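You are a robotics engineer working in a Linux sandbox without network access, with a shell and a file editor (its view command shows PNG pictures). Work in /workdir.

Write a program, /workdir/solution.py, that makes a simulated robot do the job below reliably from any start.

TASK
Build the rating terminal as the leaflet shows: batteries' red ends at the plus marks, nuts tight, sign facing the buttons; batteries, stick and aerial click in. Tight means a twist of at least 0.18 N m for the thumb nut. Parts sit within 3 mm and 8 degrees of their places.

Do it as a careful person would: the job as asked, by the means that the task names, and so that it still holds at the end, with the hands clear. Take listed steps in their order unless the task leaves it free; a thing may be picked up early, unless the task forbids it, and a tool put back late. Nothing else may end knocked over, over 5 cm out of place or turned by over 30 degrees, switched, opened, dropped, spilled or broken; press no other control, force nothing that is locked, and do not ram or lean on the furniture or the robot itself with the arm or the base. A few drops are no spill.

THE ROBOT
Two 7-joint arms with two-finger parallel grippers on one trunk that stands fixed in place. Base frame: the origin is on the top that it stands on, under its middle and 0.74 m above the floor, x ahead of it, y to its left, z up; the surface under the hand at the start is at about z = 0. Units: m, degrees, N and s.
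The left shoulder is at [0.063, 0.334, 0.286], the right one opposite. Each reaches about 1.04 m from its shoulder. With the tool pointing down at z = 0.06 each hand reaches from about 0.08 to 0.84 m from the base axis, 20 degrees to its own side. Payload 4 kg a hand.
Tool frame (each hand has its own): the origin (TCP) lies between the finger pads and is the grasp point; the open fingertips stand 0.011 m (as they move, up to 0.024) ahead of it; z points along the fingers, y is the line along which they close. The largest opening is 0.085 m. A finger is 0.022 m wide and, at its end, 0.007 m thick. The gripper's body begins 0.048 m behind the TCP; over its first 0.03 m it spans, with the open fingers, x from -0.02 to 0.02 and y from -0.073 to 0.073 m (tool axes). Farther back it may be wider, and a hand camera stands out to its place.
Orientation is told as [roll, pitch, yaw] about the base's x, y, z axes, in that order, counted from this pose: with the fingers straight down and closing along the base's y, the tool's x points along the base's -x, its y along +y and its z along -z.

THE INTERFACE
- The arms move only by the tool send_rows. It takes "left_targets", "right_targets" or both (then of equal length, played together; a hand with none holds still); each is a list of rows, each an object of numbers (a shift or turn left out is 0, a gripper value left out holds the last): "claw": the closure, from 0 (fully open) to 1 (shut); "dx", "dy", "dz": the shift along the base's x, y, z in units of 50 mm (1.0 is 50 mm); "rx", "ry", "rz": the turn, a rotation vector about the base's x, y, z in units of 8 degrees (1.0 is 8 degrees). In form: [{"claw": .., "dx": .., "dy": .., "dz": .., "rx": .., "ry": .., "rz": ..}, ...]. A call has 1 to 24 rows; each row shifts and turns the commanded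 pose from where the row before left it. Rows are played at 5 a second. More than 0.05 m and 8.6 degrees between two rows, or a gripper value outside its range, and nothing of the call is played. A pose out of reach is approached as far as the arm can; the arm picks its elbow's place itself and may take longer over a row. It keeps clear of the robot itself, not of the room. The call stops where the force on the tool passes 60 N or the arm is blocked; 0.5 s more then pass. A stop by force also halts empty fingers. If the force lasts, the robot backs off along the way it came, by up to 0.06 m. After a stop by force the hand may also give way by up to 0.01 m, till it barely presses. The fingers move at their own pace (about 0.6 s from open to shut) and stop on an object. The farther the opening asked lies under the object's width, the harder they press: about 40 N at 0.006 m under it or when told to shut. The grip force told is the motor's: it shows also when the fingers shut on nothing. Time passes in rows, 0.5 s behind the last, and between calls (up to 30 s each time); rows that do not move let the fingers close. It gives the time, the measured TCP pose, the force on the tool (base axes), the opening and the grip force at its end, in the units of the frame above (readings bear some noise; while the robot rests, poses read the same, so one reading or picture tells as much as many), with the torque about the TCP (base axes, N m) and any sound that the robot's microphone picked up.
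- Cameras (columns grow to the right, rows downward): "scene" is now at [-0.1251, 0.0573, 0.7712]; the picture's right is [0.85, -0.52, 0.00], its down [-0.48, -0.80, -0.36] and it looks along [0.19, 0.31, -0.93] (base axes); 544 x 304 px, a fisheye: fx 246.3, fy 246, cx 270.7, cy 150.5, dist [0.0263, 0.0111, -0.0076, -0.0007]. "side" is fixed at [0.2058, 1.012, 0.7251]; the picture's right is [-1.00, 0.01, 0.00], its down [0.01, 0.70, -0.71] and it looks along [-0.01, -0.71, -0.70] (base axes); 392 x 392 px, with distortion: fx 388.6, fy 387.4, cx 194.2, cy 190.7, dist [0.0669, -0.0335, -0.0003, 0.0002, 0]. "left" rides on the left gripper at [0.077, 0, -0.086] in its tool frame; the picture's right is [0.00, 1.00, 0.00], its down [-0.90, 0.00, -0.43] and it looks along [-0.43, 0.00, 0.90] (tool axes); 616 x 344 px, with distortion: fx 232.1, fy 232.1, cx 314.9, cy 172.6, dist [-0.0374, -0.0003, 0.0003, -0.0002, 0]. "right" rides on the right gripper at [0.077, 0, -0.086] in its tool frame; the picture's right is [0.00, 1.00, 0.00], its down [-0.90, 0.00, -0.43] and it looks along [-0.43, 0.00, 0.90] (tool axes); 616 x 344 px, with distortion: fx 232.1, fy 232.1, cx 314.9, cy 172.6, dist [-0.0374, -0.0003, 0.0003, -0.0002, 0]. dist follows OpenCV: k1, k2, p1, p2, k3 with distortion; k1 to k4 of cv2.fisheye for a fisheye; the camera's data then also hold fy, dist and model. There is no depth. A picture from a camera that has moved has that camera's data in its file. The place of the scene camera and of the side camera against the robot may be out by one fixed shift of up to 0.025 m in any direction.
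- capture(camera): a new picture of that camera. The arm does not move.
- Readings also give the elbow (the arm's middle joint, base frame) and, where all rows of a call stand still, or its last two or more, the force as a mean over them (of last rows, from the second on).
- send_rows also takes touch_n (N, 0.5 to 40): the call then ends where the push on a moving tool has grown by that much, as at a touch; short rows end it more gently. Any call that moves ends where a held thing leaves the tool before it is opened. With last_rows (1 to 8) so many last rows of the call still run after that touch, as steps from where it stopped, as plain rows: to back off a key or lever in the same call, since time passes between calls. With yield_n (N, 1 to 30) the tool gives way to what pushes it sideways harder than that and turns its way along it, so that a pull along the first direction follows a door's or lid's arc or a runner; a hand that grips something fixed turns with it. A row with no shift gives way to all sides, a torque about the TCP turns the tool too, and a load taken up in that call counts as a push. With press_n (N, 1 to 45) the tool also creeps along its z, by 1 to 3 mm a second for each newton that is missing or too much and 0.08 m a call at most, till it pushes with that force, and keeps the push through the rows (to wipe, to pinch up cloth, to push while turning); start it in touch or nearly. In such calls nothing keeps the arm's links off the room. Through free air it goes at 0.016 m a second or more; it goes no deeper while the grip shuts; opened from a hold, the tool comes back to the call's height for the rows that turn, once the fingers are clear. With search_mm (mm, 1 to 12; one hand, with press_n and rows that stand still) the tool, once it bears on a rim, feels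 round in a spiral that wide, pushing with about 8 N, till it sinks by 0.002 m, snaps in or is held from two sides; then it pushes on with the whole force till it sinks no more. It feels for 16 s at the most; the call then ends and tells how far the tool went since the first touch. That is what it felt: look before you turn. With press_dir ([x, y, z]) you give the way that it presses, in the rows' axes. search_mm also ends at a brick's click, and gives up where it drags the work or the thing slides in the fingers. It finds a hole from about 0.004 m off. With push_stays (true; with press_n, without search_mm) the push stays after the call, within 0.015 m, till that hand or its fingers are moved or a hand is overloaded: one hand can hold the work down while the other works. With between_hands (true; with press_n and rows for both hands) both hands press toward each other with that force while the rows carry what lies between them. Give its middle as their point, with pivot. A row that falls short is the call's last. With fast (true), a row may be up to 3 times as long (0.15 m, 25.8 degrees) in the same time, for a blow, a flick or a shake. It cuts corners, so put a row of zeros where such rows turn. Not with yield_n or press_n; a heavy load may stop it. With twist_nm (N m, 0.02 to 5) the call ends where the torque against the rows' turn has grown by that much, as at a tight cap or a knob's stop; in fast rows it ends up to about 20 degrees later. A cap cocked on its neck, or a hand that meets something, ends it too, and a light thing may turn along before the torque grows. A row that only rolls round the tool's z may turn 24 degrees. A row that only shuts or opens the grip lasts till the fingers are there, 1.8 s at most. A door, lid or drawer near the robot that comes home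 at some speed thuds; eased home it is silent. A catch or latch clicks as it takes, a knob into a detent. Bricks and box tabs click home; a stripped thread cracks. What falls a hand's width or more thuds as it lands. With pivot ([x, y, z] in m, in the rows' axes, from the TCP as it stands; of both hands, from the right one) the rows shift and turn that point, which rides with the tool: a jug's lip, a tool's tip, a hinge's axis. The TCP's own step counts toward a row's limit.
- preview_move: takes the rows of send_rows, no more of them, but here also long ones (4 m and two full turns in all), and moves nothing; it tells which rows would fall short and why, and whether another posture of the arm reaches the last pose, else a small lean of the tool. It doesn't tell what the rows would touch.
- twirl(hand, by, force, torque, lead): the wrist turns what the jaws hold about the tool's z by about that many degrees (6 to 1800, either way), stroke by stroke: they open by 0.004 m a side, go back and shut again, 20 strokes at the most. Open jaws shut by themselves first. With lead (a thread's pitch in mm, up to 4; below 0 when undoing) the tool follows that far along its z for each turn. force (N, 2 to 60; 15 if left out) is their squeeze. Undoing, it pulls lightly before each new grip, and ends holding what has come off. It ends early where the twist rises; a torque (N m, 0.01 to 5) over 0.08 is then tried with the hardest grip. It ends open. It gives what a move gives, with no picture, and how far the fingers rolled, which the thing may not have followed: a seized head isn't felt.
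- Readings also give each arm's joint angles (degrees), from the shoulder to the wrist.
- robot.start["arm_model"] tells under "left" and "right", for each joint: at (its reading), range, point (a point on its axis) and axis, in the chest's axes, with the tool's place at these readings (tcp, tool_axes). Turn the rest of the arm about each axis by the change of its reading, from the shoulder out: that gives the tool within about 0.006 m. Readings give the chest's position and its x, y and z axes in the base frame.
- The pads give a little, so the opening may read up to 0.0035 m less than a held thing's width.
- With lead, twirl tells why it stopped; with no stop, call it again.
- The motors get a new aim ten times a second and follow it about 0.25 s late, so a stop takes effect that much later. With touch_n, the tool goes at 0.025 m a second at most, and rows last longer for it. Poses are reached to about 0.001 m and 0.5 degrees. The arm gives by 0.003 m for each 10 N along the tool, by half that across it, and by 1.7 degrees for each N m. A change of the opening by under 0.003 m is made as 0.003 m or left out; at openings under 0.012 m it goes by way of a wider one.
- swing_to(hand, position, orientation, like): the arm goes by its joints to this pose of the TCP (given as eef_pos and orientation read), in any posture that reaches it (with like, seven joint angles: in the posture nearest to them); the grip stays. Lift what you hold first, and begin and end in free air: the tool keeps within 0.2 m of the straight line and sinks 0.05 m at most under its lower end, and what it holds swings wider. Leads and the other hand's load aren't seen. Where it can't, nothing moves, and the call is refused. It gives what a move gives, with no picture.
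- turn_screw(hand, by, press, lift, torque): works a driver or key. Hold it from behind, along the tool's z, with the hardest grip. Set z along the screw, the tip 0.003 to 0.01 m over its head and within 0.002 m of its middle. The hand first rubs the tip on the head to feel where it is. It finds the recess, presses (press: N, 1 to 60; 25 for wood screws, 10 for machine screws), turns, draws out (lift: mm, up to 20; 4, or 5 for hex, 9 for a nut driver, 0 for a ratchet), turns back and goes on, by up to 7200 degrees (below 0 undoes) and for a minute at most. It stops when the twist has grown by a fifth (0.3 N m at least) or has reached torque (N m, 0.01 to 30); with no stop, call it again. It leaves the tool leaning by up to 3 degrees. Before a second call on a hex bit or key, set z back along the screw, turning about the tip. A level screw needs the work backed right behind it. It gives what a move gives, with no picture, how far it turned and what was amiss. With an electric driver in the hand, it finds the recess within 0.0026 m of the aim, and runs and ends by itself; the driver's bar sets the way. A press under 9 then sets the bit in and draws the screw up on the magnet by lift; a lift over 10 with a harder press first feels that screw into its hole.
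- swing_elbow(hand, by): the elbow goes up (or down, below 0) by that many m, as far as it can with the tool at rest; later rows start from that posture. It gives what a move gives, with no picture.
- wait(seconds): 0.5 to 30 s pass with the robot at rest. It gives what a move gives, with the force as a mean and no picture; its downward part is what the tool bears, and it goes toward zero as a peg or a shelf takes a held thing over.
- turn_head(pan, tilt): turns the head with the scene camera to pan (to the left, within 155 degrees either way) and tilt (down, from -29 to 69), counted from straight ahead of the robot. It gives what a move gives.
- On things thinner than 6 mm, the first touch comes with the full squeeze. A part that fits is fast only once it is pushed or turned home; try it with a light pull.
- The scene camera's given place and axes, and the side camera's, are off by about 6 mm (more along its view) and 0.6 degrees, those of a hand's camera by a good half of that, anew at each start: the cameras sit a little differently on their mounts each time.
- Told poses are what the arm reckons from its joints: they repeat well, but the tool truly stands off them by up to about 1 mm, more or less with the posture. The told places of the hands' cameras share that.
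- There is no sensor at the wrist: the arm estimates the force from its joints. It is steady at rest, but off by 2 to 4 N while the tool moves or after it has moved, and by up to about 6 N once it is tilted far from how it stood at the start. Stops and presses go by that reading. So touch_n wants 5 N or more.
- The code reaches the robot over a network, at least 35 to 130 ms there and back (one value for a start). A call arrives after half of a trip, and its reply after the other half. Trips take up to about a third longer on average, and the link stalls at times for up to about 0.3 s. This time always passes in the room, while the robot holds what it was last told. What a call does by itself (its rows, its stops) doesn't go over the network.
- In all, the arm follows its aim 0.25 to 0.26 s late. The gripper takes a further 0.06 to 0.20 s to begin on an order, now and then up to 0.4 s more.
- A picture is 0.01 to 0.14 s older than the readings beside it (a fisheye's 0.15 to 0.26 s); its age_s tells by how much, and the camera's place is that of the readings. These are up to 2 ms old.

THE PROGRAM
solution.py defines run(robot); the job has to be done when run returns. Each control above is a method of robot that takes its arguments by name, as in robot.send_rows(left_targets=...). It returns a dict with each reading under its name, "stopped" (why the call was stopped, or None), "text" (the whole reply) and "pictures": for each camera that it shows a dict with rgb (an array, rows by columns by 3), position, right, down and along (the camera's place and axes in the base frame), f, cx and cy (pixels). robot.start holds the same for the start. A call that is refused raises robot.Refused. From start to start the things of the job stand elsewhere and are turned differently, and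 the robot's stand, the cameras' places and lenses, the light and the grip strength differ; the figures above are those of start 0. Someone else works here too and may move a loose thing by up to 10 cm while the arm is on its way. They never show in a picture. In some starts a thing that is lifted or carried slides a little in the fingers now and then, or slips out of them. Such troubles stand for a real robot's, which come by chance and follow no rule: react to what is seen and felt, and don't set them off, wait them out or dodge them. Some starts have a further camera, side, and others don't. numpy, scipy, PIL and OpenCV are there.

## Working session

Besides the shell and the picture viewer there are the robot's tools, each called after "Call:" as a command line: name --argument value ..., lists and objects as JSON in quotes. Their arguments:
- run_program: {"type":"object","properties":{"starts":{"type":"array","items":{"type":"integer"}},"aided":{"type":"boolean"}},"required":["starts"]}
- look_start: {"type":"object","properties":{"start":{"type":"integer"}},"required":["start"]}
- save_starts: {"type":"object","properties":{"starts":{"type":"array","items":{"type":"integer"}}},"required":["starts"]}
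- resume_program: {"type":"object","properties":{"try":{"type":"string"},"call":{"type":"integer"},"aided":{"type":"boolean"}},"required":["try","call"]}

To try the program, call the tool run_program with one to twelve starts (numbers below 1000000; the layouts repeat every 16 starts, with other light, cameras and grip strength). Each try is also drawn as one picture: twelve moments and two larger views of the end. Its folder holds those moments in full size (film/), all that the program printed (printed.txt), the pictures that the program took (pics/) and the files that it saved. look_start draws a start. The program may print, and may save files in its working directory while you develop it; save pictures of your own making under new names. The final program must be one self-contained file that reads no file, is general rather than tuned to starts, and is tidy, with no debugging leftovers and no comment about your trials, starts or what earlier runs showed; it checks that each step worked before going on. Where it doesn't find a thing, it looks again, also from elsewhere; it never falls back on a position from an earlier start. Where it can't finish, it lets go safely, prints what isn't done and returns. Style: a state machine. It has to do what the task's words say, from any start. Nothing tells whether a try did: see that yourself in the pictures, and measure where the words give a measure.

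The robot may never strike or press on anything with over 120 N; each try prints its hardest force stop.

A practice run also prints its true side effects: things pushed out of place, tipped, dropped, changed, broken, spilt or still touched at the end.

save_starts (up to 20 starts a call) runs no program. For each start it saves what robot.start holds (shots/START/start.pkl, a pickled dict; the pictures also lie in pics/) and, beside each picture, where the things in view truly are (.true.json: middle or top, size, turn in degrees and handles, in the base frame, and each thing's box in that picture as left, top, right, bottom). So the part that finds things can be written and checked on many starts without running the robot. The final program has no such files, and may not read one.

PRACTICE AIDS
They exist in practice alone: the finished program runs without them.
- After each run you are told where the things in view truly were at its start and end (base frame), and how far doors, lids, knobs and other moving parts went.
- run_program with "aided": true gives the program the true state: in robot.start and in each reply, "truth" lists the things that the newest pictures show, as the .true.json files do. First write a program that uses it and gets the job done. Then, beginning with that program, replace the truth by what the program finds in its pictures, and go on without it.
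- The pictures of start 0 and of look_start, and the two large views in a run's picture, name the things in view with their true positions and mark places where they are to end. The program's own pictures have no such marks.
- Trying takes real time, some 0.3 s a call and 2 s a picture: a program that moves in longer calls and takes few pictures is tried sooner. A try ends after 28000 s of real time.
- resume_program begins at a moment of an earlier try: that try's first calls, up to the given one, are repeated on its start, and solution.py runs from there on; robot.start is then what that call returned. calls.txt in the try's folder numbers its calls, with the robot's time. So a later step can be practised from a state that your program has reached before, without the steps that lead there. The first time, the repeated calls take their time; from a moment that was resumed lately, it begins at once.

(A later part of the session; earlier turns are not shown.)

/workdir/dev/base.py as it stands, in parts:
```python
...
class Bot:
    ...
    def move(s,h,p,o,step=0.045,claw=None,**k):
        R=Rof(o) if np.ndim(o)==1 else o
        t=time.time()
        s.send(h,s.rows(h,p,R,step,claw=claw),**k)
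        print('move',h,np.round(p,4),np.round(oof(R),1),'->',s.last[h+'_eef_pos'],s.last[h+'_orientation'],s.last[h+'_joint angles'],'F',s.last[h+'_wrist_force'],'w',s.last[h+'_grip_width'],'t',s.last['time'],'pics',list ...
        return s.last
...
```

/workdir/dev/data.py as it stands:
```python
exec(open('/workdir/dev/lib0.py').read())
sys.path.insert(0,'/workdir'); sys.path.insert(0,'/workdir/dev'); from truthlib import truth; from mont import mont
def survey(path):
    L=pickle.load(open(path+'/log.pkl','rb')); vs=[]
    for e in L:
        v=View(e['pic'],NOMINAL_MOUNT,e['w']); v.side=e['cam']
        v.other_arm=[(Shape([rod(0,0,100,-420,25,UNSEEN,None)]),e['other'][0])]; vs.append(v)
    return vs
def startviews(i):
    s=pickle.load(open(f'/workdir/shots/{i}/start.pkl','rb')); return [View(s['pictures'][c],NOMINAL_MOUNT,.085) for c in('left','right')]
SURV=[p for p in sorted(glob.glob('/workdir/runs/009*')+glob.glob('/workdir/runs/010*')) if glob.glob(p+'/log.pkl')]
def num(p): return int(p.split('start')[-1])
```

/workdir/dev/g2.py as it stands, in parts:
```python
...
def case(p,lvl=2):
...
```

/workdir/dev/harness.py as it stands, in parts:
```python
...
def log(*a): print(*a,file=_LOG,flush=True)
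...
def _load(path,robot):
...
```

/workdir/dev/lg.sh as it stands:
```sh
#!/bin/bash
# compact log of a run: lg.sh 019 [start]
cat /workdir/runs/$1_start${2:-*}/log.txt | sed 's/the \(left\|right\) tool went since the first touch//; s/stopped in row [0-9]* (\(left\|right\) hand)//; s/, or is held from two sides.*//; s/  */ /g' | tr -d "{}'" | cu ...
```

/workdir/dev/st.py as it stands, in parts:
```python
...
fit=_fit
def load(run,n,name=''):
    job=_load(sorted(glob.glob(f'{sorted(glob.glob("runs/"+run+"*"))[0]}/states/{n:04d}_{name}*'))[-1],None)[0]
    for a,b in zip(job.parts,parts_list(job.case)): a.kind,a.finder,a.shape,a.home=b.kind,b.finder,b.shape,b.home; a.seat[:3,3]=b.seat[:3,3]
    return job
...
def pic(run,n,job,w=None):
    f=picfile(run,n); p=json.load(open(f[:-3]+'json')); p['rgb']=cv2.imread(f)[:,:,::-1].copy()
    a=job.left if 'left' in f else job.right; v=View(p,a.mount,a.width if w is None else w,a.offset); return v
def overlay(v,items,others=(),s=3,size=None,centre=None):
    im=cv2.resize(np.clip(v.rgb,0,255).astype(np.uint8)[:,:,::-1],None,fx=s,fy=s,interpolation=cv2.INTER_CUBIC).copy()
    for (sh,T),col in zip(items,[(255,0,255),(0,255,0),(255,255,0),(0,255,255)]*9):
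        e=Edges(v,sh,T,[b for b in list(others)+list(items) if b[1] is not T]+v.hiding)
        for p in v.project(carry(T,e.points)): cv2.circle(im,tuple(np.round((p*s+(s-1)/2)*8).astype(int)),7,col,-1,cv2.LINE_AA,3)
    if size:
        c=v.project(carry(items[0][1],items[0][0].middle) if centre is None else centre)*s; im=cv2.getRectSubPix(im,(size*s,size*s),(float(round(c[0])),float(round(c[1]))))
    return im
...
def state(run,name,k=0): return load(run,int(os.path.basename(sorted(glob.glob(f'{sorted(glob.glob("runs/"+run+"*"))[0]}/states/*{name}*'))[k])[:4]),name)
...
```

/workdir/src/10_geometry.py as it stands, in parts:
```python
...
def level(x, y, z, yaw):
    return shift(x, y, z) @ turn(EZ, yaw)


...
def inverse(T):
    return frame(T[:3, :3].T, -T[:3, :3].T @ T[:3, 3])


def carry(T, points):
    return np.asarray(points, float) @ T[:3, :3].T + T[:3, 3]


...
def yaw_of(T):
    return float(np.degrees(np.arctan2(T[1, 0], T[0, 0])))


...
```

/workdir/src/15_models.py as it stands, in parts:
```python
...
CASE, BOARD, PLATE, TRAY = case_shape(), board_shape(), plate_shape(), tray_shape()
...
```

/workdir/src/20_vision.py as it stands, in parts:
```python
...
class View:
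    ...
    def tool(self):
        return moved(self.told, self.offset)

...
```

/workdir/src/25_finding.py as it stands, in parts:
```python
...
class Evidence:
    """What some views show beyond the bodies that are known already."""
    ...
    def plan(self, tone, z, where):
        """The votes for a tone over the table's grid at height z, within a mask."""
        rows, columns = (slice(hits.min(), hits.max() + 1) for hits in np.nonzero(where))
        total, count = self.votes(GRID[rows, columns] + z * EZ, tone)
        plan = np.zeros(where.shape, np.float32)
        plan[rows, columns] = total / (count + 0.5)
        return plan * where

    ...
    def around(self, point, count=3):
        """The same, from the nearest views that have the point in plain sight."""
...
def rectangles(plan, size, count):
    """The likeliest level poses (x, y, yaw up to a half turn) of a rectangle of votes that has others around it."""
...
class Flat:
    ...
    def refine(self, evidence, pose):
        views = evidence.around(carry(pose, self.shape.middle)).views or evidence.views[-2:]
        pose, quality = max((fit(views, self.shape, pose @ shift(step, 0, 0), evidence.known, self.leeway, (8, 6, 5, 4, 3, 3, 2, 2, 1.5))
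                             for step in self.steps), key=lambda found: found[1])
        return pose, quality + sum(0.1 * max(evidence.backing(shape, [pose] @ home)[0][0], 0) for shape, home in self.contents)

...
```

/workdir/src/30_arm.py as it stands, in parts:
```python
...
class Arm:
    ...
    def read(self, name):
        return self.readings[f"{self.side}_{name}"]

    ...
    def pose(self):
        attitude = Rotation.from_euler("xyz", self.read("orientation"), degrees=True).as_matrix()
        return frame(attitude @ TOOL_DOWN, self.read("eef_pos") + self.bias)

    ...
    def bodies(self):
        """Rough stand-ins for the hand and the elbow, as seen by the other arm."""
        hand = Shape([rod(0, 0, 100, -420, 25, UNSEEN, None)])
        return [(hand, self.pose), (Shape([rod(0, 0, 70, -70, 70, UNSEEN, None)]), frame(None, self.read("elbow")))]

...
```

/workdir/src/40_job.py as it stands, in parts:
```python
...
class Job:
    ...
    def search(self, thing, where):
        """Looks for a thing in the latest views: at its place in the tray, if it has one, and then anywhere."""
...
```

View /tmp/a.png

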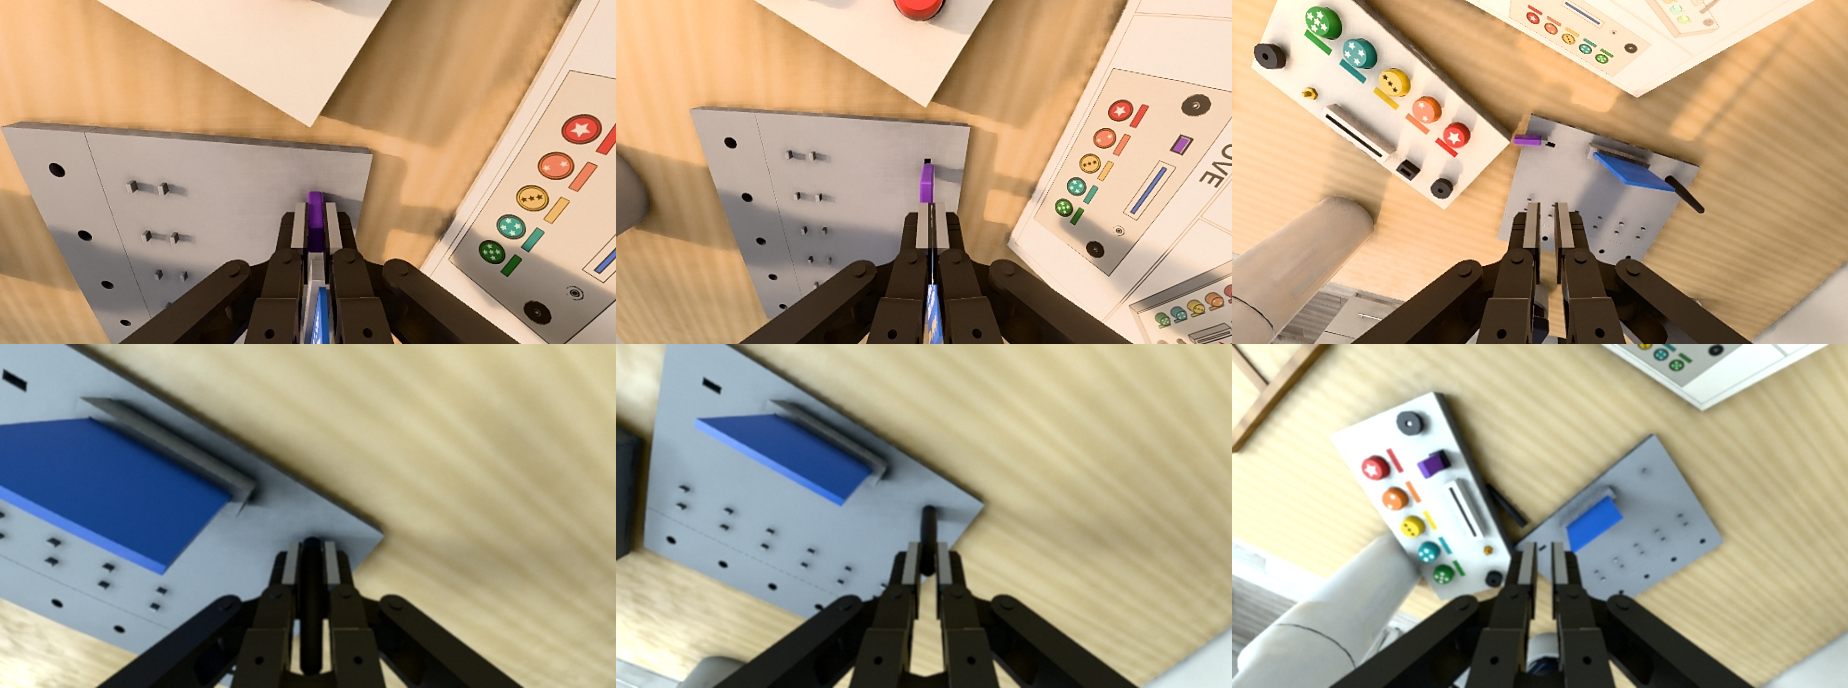

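```bash
cd /workdir; grep -E "^(58[3-9]|59[0-9]|60[0-9]) " runs/032_start14/elbow.txt | sed 's/(.l., \[[^]]*\], \[[^]]*\])//' | cut -c1-130 | head -12; grep -E "^ *(585|586|587|588|589) " runs/032_start14/calls.txt | cut -c1-260; grep "#609" runs/032_start14/log.txt | cut -c200-; python - <<'E'
import glob,re,collections
W=collections.defaultdict(list);Q=collections.defaultdict(list)
for f in glob.glob('runs/03[012]_start*/log.txt'):
    part=None;last=None
    for l in open(f):
        m=re.search(r'\] (approach|seek) (.*?) *$',l)
        if m: part=m[2].split()[-1]
        m=re.search(r' 1 \{\} z .* w ([\d.]+) ',l)
        if m and part: W[part].append(round(float(m[1])*1e3))
        m=re.search(r'fit#(\d+) held q=([\d.]+)',l)
        if m:
            if last==m[1]: Q[part][-1]=max(Q[part][-1],float(m[2]))
            else: Q[part].append(float(m[2]))
            last=m[1]
for k in W: print(k,sorted(collections.Counter(W[k]).items()),len(Q[k]),sorted(Q[k])[:9])
E
W=200 dev/lg.sh 032 41 | grep -v "swing [lr]\|guide" | sed -n '/approach thumb/,$p' | sed -n '14,52p' | cut -c1-150
```

```text
583 send_rows  ('r', [0.2358, -0.0971, 0.588], [54.0, 44.4, -19.6, 75.3, 15.3, 64.6, 14.3])
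585 send_rows  ('r', [0.2379, -0.0901, 0.5821], [54.6, 45.6, -19.4, 72.9, 15.3, 67.3, 14.5])
586 send_rows  ('r', [0.237, -0.088, 0.581], [54.9, 45.7, -19.2, 72.7, 15.5, 67.6, 14.2])
587 send_rows  ('r', [0.2369, -0.0899, 0.5831], [54.7, 45.4, -19.3, 73.3, 15.5, 67.0, 14.3])
588 send_rows  ('r', [0.2369, -0.0899, 0.5831], [54.7, 45.4, -19.3, 73.3, 15.5, 67.0, 14.3])
589 send_rows  ('r', [0.2369, -0.0899, 0.5831], [54.7, 45.4, -19.2, 73.4, 15.5, 67.2, 14.2])
590 wait  ('r', [0.2369, -0.0899, 0.5831], [54.7, 45.4, -19.2, 73.4, 15.5, 67.2, 14.2])
591 send_rows  ('r', [0.231, -0.1, 0.594], [54.5, 43.2, -19.8, 70.3, 14.6, 72.6, 15.1])
592 send_rows  ('r', [0.2149, -0.116, 0.6131], [55.3, 39.2, -20.4, 57.9, 13.2, 88.6, 17.1])
593 swing_to  ('r', [0.1511, -0.3421, 0.6968], [-4.4, 12.5, 0.0, 87.9, 0.2, 79.6, 14.5])
596 send_rows  ('r', [0.295, -0.2821, 0.6309], [13.1, 35.2, -25.2, 73.0, 15.6, 76.1, 51.4])
597 send_rows  ('r', [0.2409, -0.101, 0.5891], [52.8, 44.2, -23.2, 73.1, 18.2, 68.6, 12.2])
585 1168.8 s send_rows
586 1169.6 s send_rows
587 1170.4 s send_rows
588 1171.2 s send_rows
589 1172.1 s send_rows
0, 70.0, 0.0]} z 320.6 F [1.2, 0.8, -1.7] w 0.0 35.9 heard: thud stopped (right hand): the held thing left the tool; the commanded pose is now the measured one
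battery [(0, 1), (14, 72), (16, 1), (49, 2)] 325 [0.0, 0.4, 0.42, 0.44, 0.45, 0.46, 0.46, 0.48, 0.48]
board [(0, 1), (17, 3), (18, 22)] 100 [0.1, 0.62, 0.64, 0.65, 0.65, 0.65, 0.66, 0.66, 0.67]
button [(0, 1), (27, 2), (28, 109), (29, 1), (30, 1), (34, 4), (35, 1), (36, 1), (37, 2)] 514 [0.29, 0.29, 0.32, 0.32, 0.32, 0.33, 0.33, 0.34, 0.34]
plate [(18, 35)] 121 [0.76, 0.77, 0.78, 0.8, 0.8, 0.81, 0.81, 0.81, 0.81]
nut [(0, 2), (14, 14), (18, 4), (24, 41), (25, 16), (26, 25), (35, 4), (36, 3), (37, 19), (38, 9), (40, 35), (41, 2), (43, 1)] 258 [0.0, 0.03, 0.26, 0.33, 0.34, 0.37, 0.38, 0.4, 0.44]
stick [(9, 18), (20, 3), (21, 2), (40, 1)] 61 [0.14, 0.57, 0.61, 0.63, 0.65, 0.66, 0.66, 0.67, 0.67]
aerial [(9, 1), (13, 19), (24, 4), (40, 1)] 62 [0.52, 0.62, 0.65, 0.66, 0.67, 0.67, 0.67, 0.68, 0.69]
sign [(4, 12), (16, 4), (40, 1)] 51 [0.6, 0.63, 0.66, 0.68, 0.72, 0.74, 0.74, 0.75, 0.75]
 fit#488 held q=0.00 d [ 0. 0. -0.] [ 0. -0. -0.]
 fit#488 held q=0.00 d [ 0. 0. -0.] [ 0. -0. -0.]
 fit#491 held q=0.96 d [-0.1 -0. -0.3] [ 0.3 1.3 -0. ]
 fit#494 held q=0.95 d [ 0.1 -0. 0. ] [-0. 0.2 0. ]
 fit#496 held q=0.92 d [ 0. -0. -0.] [ 0.1 0.2 -0. ]
[497 t=679.6] insert short 12.9
 #498 682.2 r 12 touch_n: 6 z 65.8 F [1.6, -0.7, -0.3] w 0.0259 46.1 : TOUCH
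[498 t=682.2] tighten short 5.0
0.07 -0.06 #501 twirl 900 z 0.0667 fingers rolled: 890.0 strokes: 6 [90.4, 44.5, 36.9, 97.6, -33.9, 48.6, -168.2]
 #502 twirl 900 z 0.0648 fingers rolled: 720.0 strokes: 5 [91.9, 45.2, 38.8, 97.7, -35.2, 48.9, -167.5]
 #503 twirl 658 z 0.0634 fingers rolled: 550.0 strokes: 6 stopped: the twist at the wrist rose to the torque asked for [66.1, 40.9, -2.9, 96.5, 4.1, 4
[513 t=886.0] approach thumb nut 
[522 t=897.4] pick [277.1 -31.73 18.3 ] tip0 | thumb nut [-0.1 0.7 0.7] t0 
 move right STAGE [420. -32. 12.8] cost 10.8 tilt 45,45 open 38,38 [ 0.56 71.72 -147.89]
 #528 906.5 r 1  z 39.2 F [-0.8, -1.9, 0.3] w 0.0245 45.7
 fit#529 held q=0.79 d [ 0.1 0.1 -0. ] [ 0.4 1.1 -1.5]
 fit#532 held q=0.78 d [-0.2 0.2 -0.3] [ 0.2 0.1 -0.7]
[534 t=913.6] set_down 
 fit#535 held q=0.87 d [-0. -0. 0.] [ 0.1 0.1 -0.2]
 #537 917.6 r 19 touch_n: 6 z 26.2 F [1.4, -0.6, -0.9] w 0.0245 46.0 : TOUCH
[539 t=919.8] approach thumb nut 
 cpu 6
[573 t=970.6] pick [419.36 -30.98 10.77] tip90 | thumb nut [-0.4 -1. 1.2] t90 
 move left STAGE [420. -32. 12.8] cost 2.4 tilt 6,0 open 26,26 [ 0.51 41.33 -104.84]
 #579 979.3 l 1  z 31.3 F [0.3, 0.6, -0.2] w 0.014 45.5
 fit#580 held q=0.60 d [ 0.7 -0.5 0. ] [-0.4 0. -1.5]
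 fit#580 held q=0.61 d [ 0.5 -0.4 0.8] [-1.9 0.2 -2.2]
 fit#583 held q=0.73 d [-0.1 0.1 -0.3] [-0.3 0. 1. ]
[589 t=994.1] set_down 
 fit#590 held q=0.77 d [0.1 0. 0.5] [-0.2 0. 0.2]
 #592 998.1 l 19 touch_n: 6 z 31.9 F [-0.7, -0.4, 0.0] w 0.014 45.6 : TOUCH
[594 t=1000.3] approach thumb nut 
[601 t=1004.8] pick [418.56 -32.94 12.42] tip89 | thumb nut [-0.6 -0.1 -0.4] t90 
 move left STAGE [420. -32. 12.8] cost 2.4 tilt 1,0 open 26,26 [ 0.51 41.33 -104.84]
 #607 1017.2 l 1  z 31.7 F [0.7, 1.0, 0.1] w 0.014 45.8
 fit#608 held q=0.62 d [0.9 0.3 0.1] [ 0.4 -0. -0.8]
 fit#608 held q=0.68 d [0.4 0.2 0.9] [ 0.8 -2.8 -0.7]
 fit#611 held q=0.82 d [-0.2 0.1 0. ] [ 0. -0. 1.]
[613 t=1025.6] set_down 
```

```bash
cd /workdir; cat > /tmp/q.py <<'E'
exec(open('/workdir/dev/st.py').read())
run='032_start14'; job=load(run,569,'pick'); t=job.part; H=inverse(job.move.hold.tool); ims=[]
for n in (576,579,582,584,598,600):
    v=pic(run,n,job,0.004); ims.append(overlay(v,[(t.shape,v.tool@H)],job.bodies(t),s=2,size=150,centre=carry(v.tool,(0,0,.04))))
cv2.imwrite('/tmp/a.png',np.hstack(ims))
for run in ('032_start10','032_start41','032_start44'):
    job=state(run,'recover',0); ev=Evidence(job.views,job.bodies(job.case)); f=job.case.finder
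    print(run,len(job.views),[(t.name,None if t.pose is None else t.pose[:2,3]) for t in (job.tray,job.board,job.plate)])
    for spot in rectangles(ev.plan('grey',.01,job.table),(f.shape.hi-f.shape.lo)[:2],3):
        print('  ',spot[:2,3],round(yaw_of(spot)),[round(f.refine(ev,spot@level(0,0,0,fl))[1],2) for fl in (0,180)])
E
OMP_NUM_THREADS=1 python /tmp/q.py; head -14 runs/032_start41/log.txt | cut -c1-120
```

```text
032_start10 8 [('tray', array([ 0.23, -0.03])), ('switch board', array([0.4 , 0.56])), ('face plate', array([0.21, 0.58]))]
   [0.22 0.26] 93 [np.float64(0.38), np.float64(0.35)]
   [0.22 0.29] 93 [np.float64(0.25), np.float64(0.29)]
   [0.22 0.24] 93 [np.float64(0.29), np.float64(0.28)]
032_start41 8 [('tray', array([ 0.25, -0.08])), ('switch board', array([0.35, 0.54])), ('face plate', array([0.16, 0.57]))]
   [0.29 0.24] 84 [np.float64(0.38), np.float64(0.29)]
   [0.29 0.22] 84 [np.float64(0.33), np.float64(0.3)]
   [0.29 0.26] 84 [np.float64(0.36), np.float64(0.28)]
032_start44 8 [('tray', array([0.3 , 0.08])), ('switch board', array([0.27, 0.63])), ('face plate', array([0.1, 0.6]))]
   [0.26 0.35] 177 [np.float64(0.3), np.float64(0.21)]
   [0.26 0.35] 12 [np.float64(0.23), np.float64(0.24)]
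   [0.24 0.35] 177 [np.float64(0.24), np.float64(0.18)]
[0 t=0.0] rise   
[2 t=1.6] survey   
   #7 swing r [-49.  19. -73.  91.  19.  83. 155.] [ 0.  0.  0. -0.  0.  0. -0.] [-0.2  0.2 -0.4]
   #11 swing r [ 53.  20. -13.  85.  16.  71. -70.] [ 0. -0.  0. -0. -0.  0.  0.] [-0.5  0.1 -0.3]
   #12 swing r [ 62.  19.   0.  86.  11.  70. -65.] [-2.  0. -2. -0.  1.  0. -1.] [0.1 0.  0.6]
   #22 swing r [ 31. -15.  25. 121.   9.  62.  -9.] [ 0.  0.  0. -0.  0.  0. -0.] [-0.1  0.5 -0.1]
   #23 swing r [ 13. -14.  12. 120.   3.  61.  -2.] [ 0.  0.  0. -0.  0.  0. -0.] [-0.3  0.2  0.6]
   #24 swing r [ -1. -13.   2. 120.  -0.  61.   3.] [-0. -0. -0. -0.  0.  0. -0.] [-0.4  0.2  0.6]
   #34 swing l [-24.  -8.   6. 117.  -6.  61.  32.] [-2.  0. -2. -0. -0.  0.  1.] [-0.1 -0.2  0. ]
   #35 swing l [ -6.  -9.  20. 117.  -2.  61.  28.] [-1.  0. -1. -0. -0.  0.  1.] [-0.1 -0.1  0. ]
   #39 swing l [ 17. -10.  -5. 118.   4.  61. -24.] [-1. -0. -0.  0. -0. -0.  0.] [-0.1 -0.1 -0.2]
   #40 swing l [ 30. -10.   6. 118.   7.  61. -27.] [-1. -0. -1.  0. -0. -0.  0.] [-0.1 -0.  -0.1]
   #41 swing l [ 44. -11.  16. 119.  10.  62. -31.] [-2.  0. -1.  0. -0. -0.  1.] [-0.1 -0.   0. ]
  !! SETBACK the case was not found
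```

View /tmp/a.png

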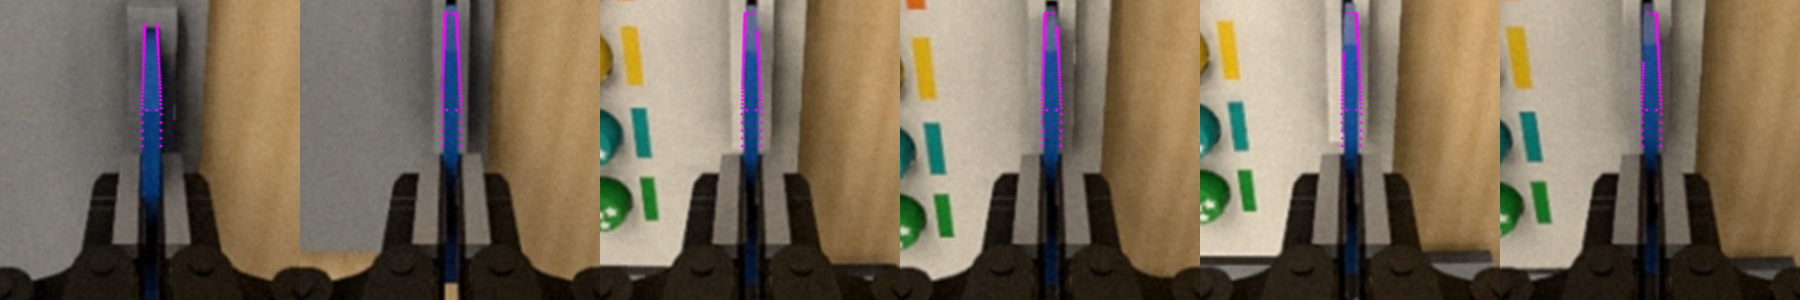

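```bash
cd /workdir; cat > /tmp/q.py <<'E'
exec(open('/workdir/dev/st.py').read())
for d in sorted(glob.glob('runs/032_start*'))+['runs/031_start10','runs/031_start11','runs/031_start18','runs/031_start38']:
    run=os.path.basename(d); first=sorted(s for s in glob.glob(d+'/states/*') if 'recover' in s or 'calibrate' in s)[0]
    job=_load(first,None)[0]; ev=Evidence(job.views,job.bodies(job.case)); f=job.case.finder
    spot=next(rectangles(ev.plan('grey',.01,job.table),(f.shape.hi-f.shape.lo)[:2],3)); vs=ev.around(spot[:3,3]).views
    print(run,[np.round([fit([v],CASE,spot@level(0,0,0,fl),ev.known,f.leeway,(8,6,5,4,3,3,2,2,1.5))[1] for v in vs]+[f.refine(ev,spot@level(0,0,0,fl))[1]],2) for fl in (0,180)])
E
OMP_NUM_THREADS=1 python /tmp/q.py
```

```text
032_start10 [array([0.26, 0.37, 0.42, 0.38]), array([0.32, 0.47, 0.51, 0.35])]
032_start14 [array([0.33, 0.26, 0.52, 0.31]), array([0.6 , 0.29, 0.88, 0.43])]
032_start17 [array([0.41, 0.44, 0.53, 0.48]), array([0.78, 0.76, 0.79, 0.76])]
032_start41 [array([0.58, 0.6 , 0.88, 0.38]), array([0.37, 0.37, 0.4 , 0.29])]
032_start42 [array([0.79, 0.81, 0.81, 0.81]), array([0.36, 0.43, 0.53, 0.46])]
032_start44 [array([0.76, 0.74, 0.27, 0.3 ]), array([0.32, 0.23, 0.17, 0.21])]
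032_start45 [array([0.39, 0.48, 0.5 , 0.45]), array([0.85, 0.82, 0.74, 0.79])]
032_start9 [array([0.81, 0.84, 0.77, 0.72]), array([0.42, 0.41, 0.34, 0.39])]
031_start10 [array([0.28, 0.37, 0.41, 0.26]), array([0.32, 0.47, 0.52, 0.42])]
031_start11 [array([0.41, 0.37, 0.48, 0.4 ]), array([0.73, 0.72, 0.8 , 0.72])]
031_start18 [array([0.58, 0.64, 0.62, 0.49]), array([0.34, 0.29, 0.31, 0.26])]
031_start38 [array([0.67, 0.72, 0.83, 0.5 ]), array([0.37, 0.42, 0.31, 0.37])]
```

```bash
cd /workdir; sed -i 's/ev.known,f.leeway,(8,6,5,4,3,3,2,2,1.5))\[1\] for v in vs\]+\[f.refine(ev,spot@level(0,0,0,fl))\[1\]\]/ev.known,slack((6,6,4),(.5,.5,3)),(12,10,8,6,5,4,3,3,2,2,1.5))[1] for v in vs]/' /tmp/q.py; OMP_NUM_THREADS=1 python /tmp/q.py | sed 's/array//g'
```

```text
032_start10 [([0.72, 0.26, 0.73]), ([0.29, 0.51, 0.52])]
032_start14 [([0.49, 0.23, 0.5 ]), ([0.81, 0.82, 0.85])]
032_start17 [([0.52, 0.45, 0.55]), ([0.78, 0.78, 0.8 ])]
032_start41 [([0.78, 0.78, 0.9 ]), ([0.37, 0.4 , 0.37])]
032_start42 [([0.73, 0.81, 0.81]), ([0.44, 0.46, 0.55])]
032_start44 [([0.77, 0.75, 0.84]), ([0.41, 0.33, 0.44])]
032_start45 [([0.4 , 0.38, 0.53]), ([0.85, 0.82, 0.74])]
032_start9 [([0.83, 0.88, 0.9 ]), ([0.52, 0.48, 0.38])]
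031_start10 [([0.71, 0.42, 0.72]), ([0.31, 0.47, 0.4 ])]
031_start11 [([0.32, 0.41, 0.49]), ([0.75, 0.83, 0.76])]
031_start18 [([0.75, 0.73, 0.63]), ([0.4 , 0.42, 0.32])]
031_start38 [([0.84, 0.84, 0.87]), ([0.44, 0.47, 0.38])]
```

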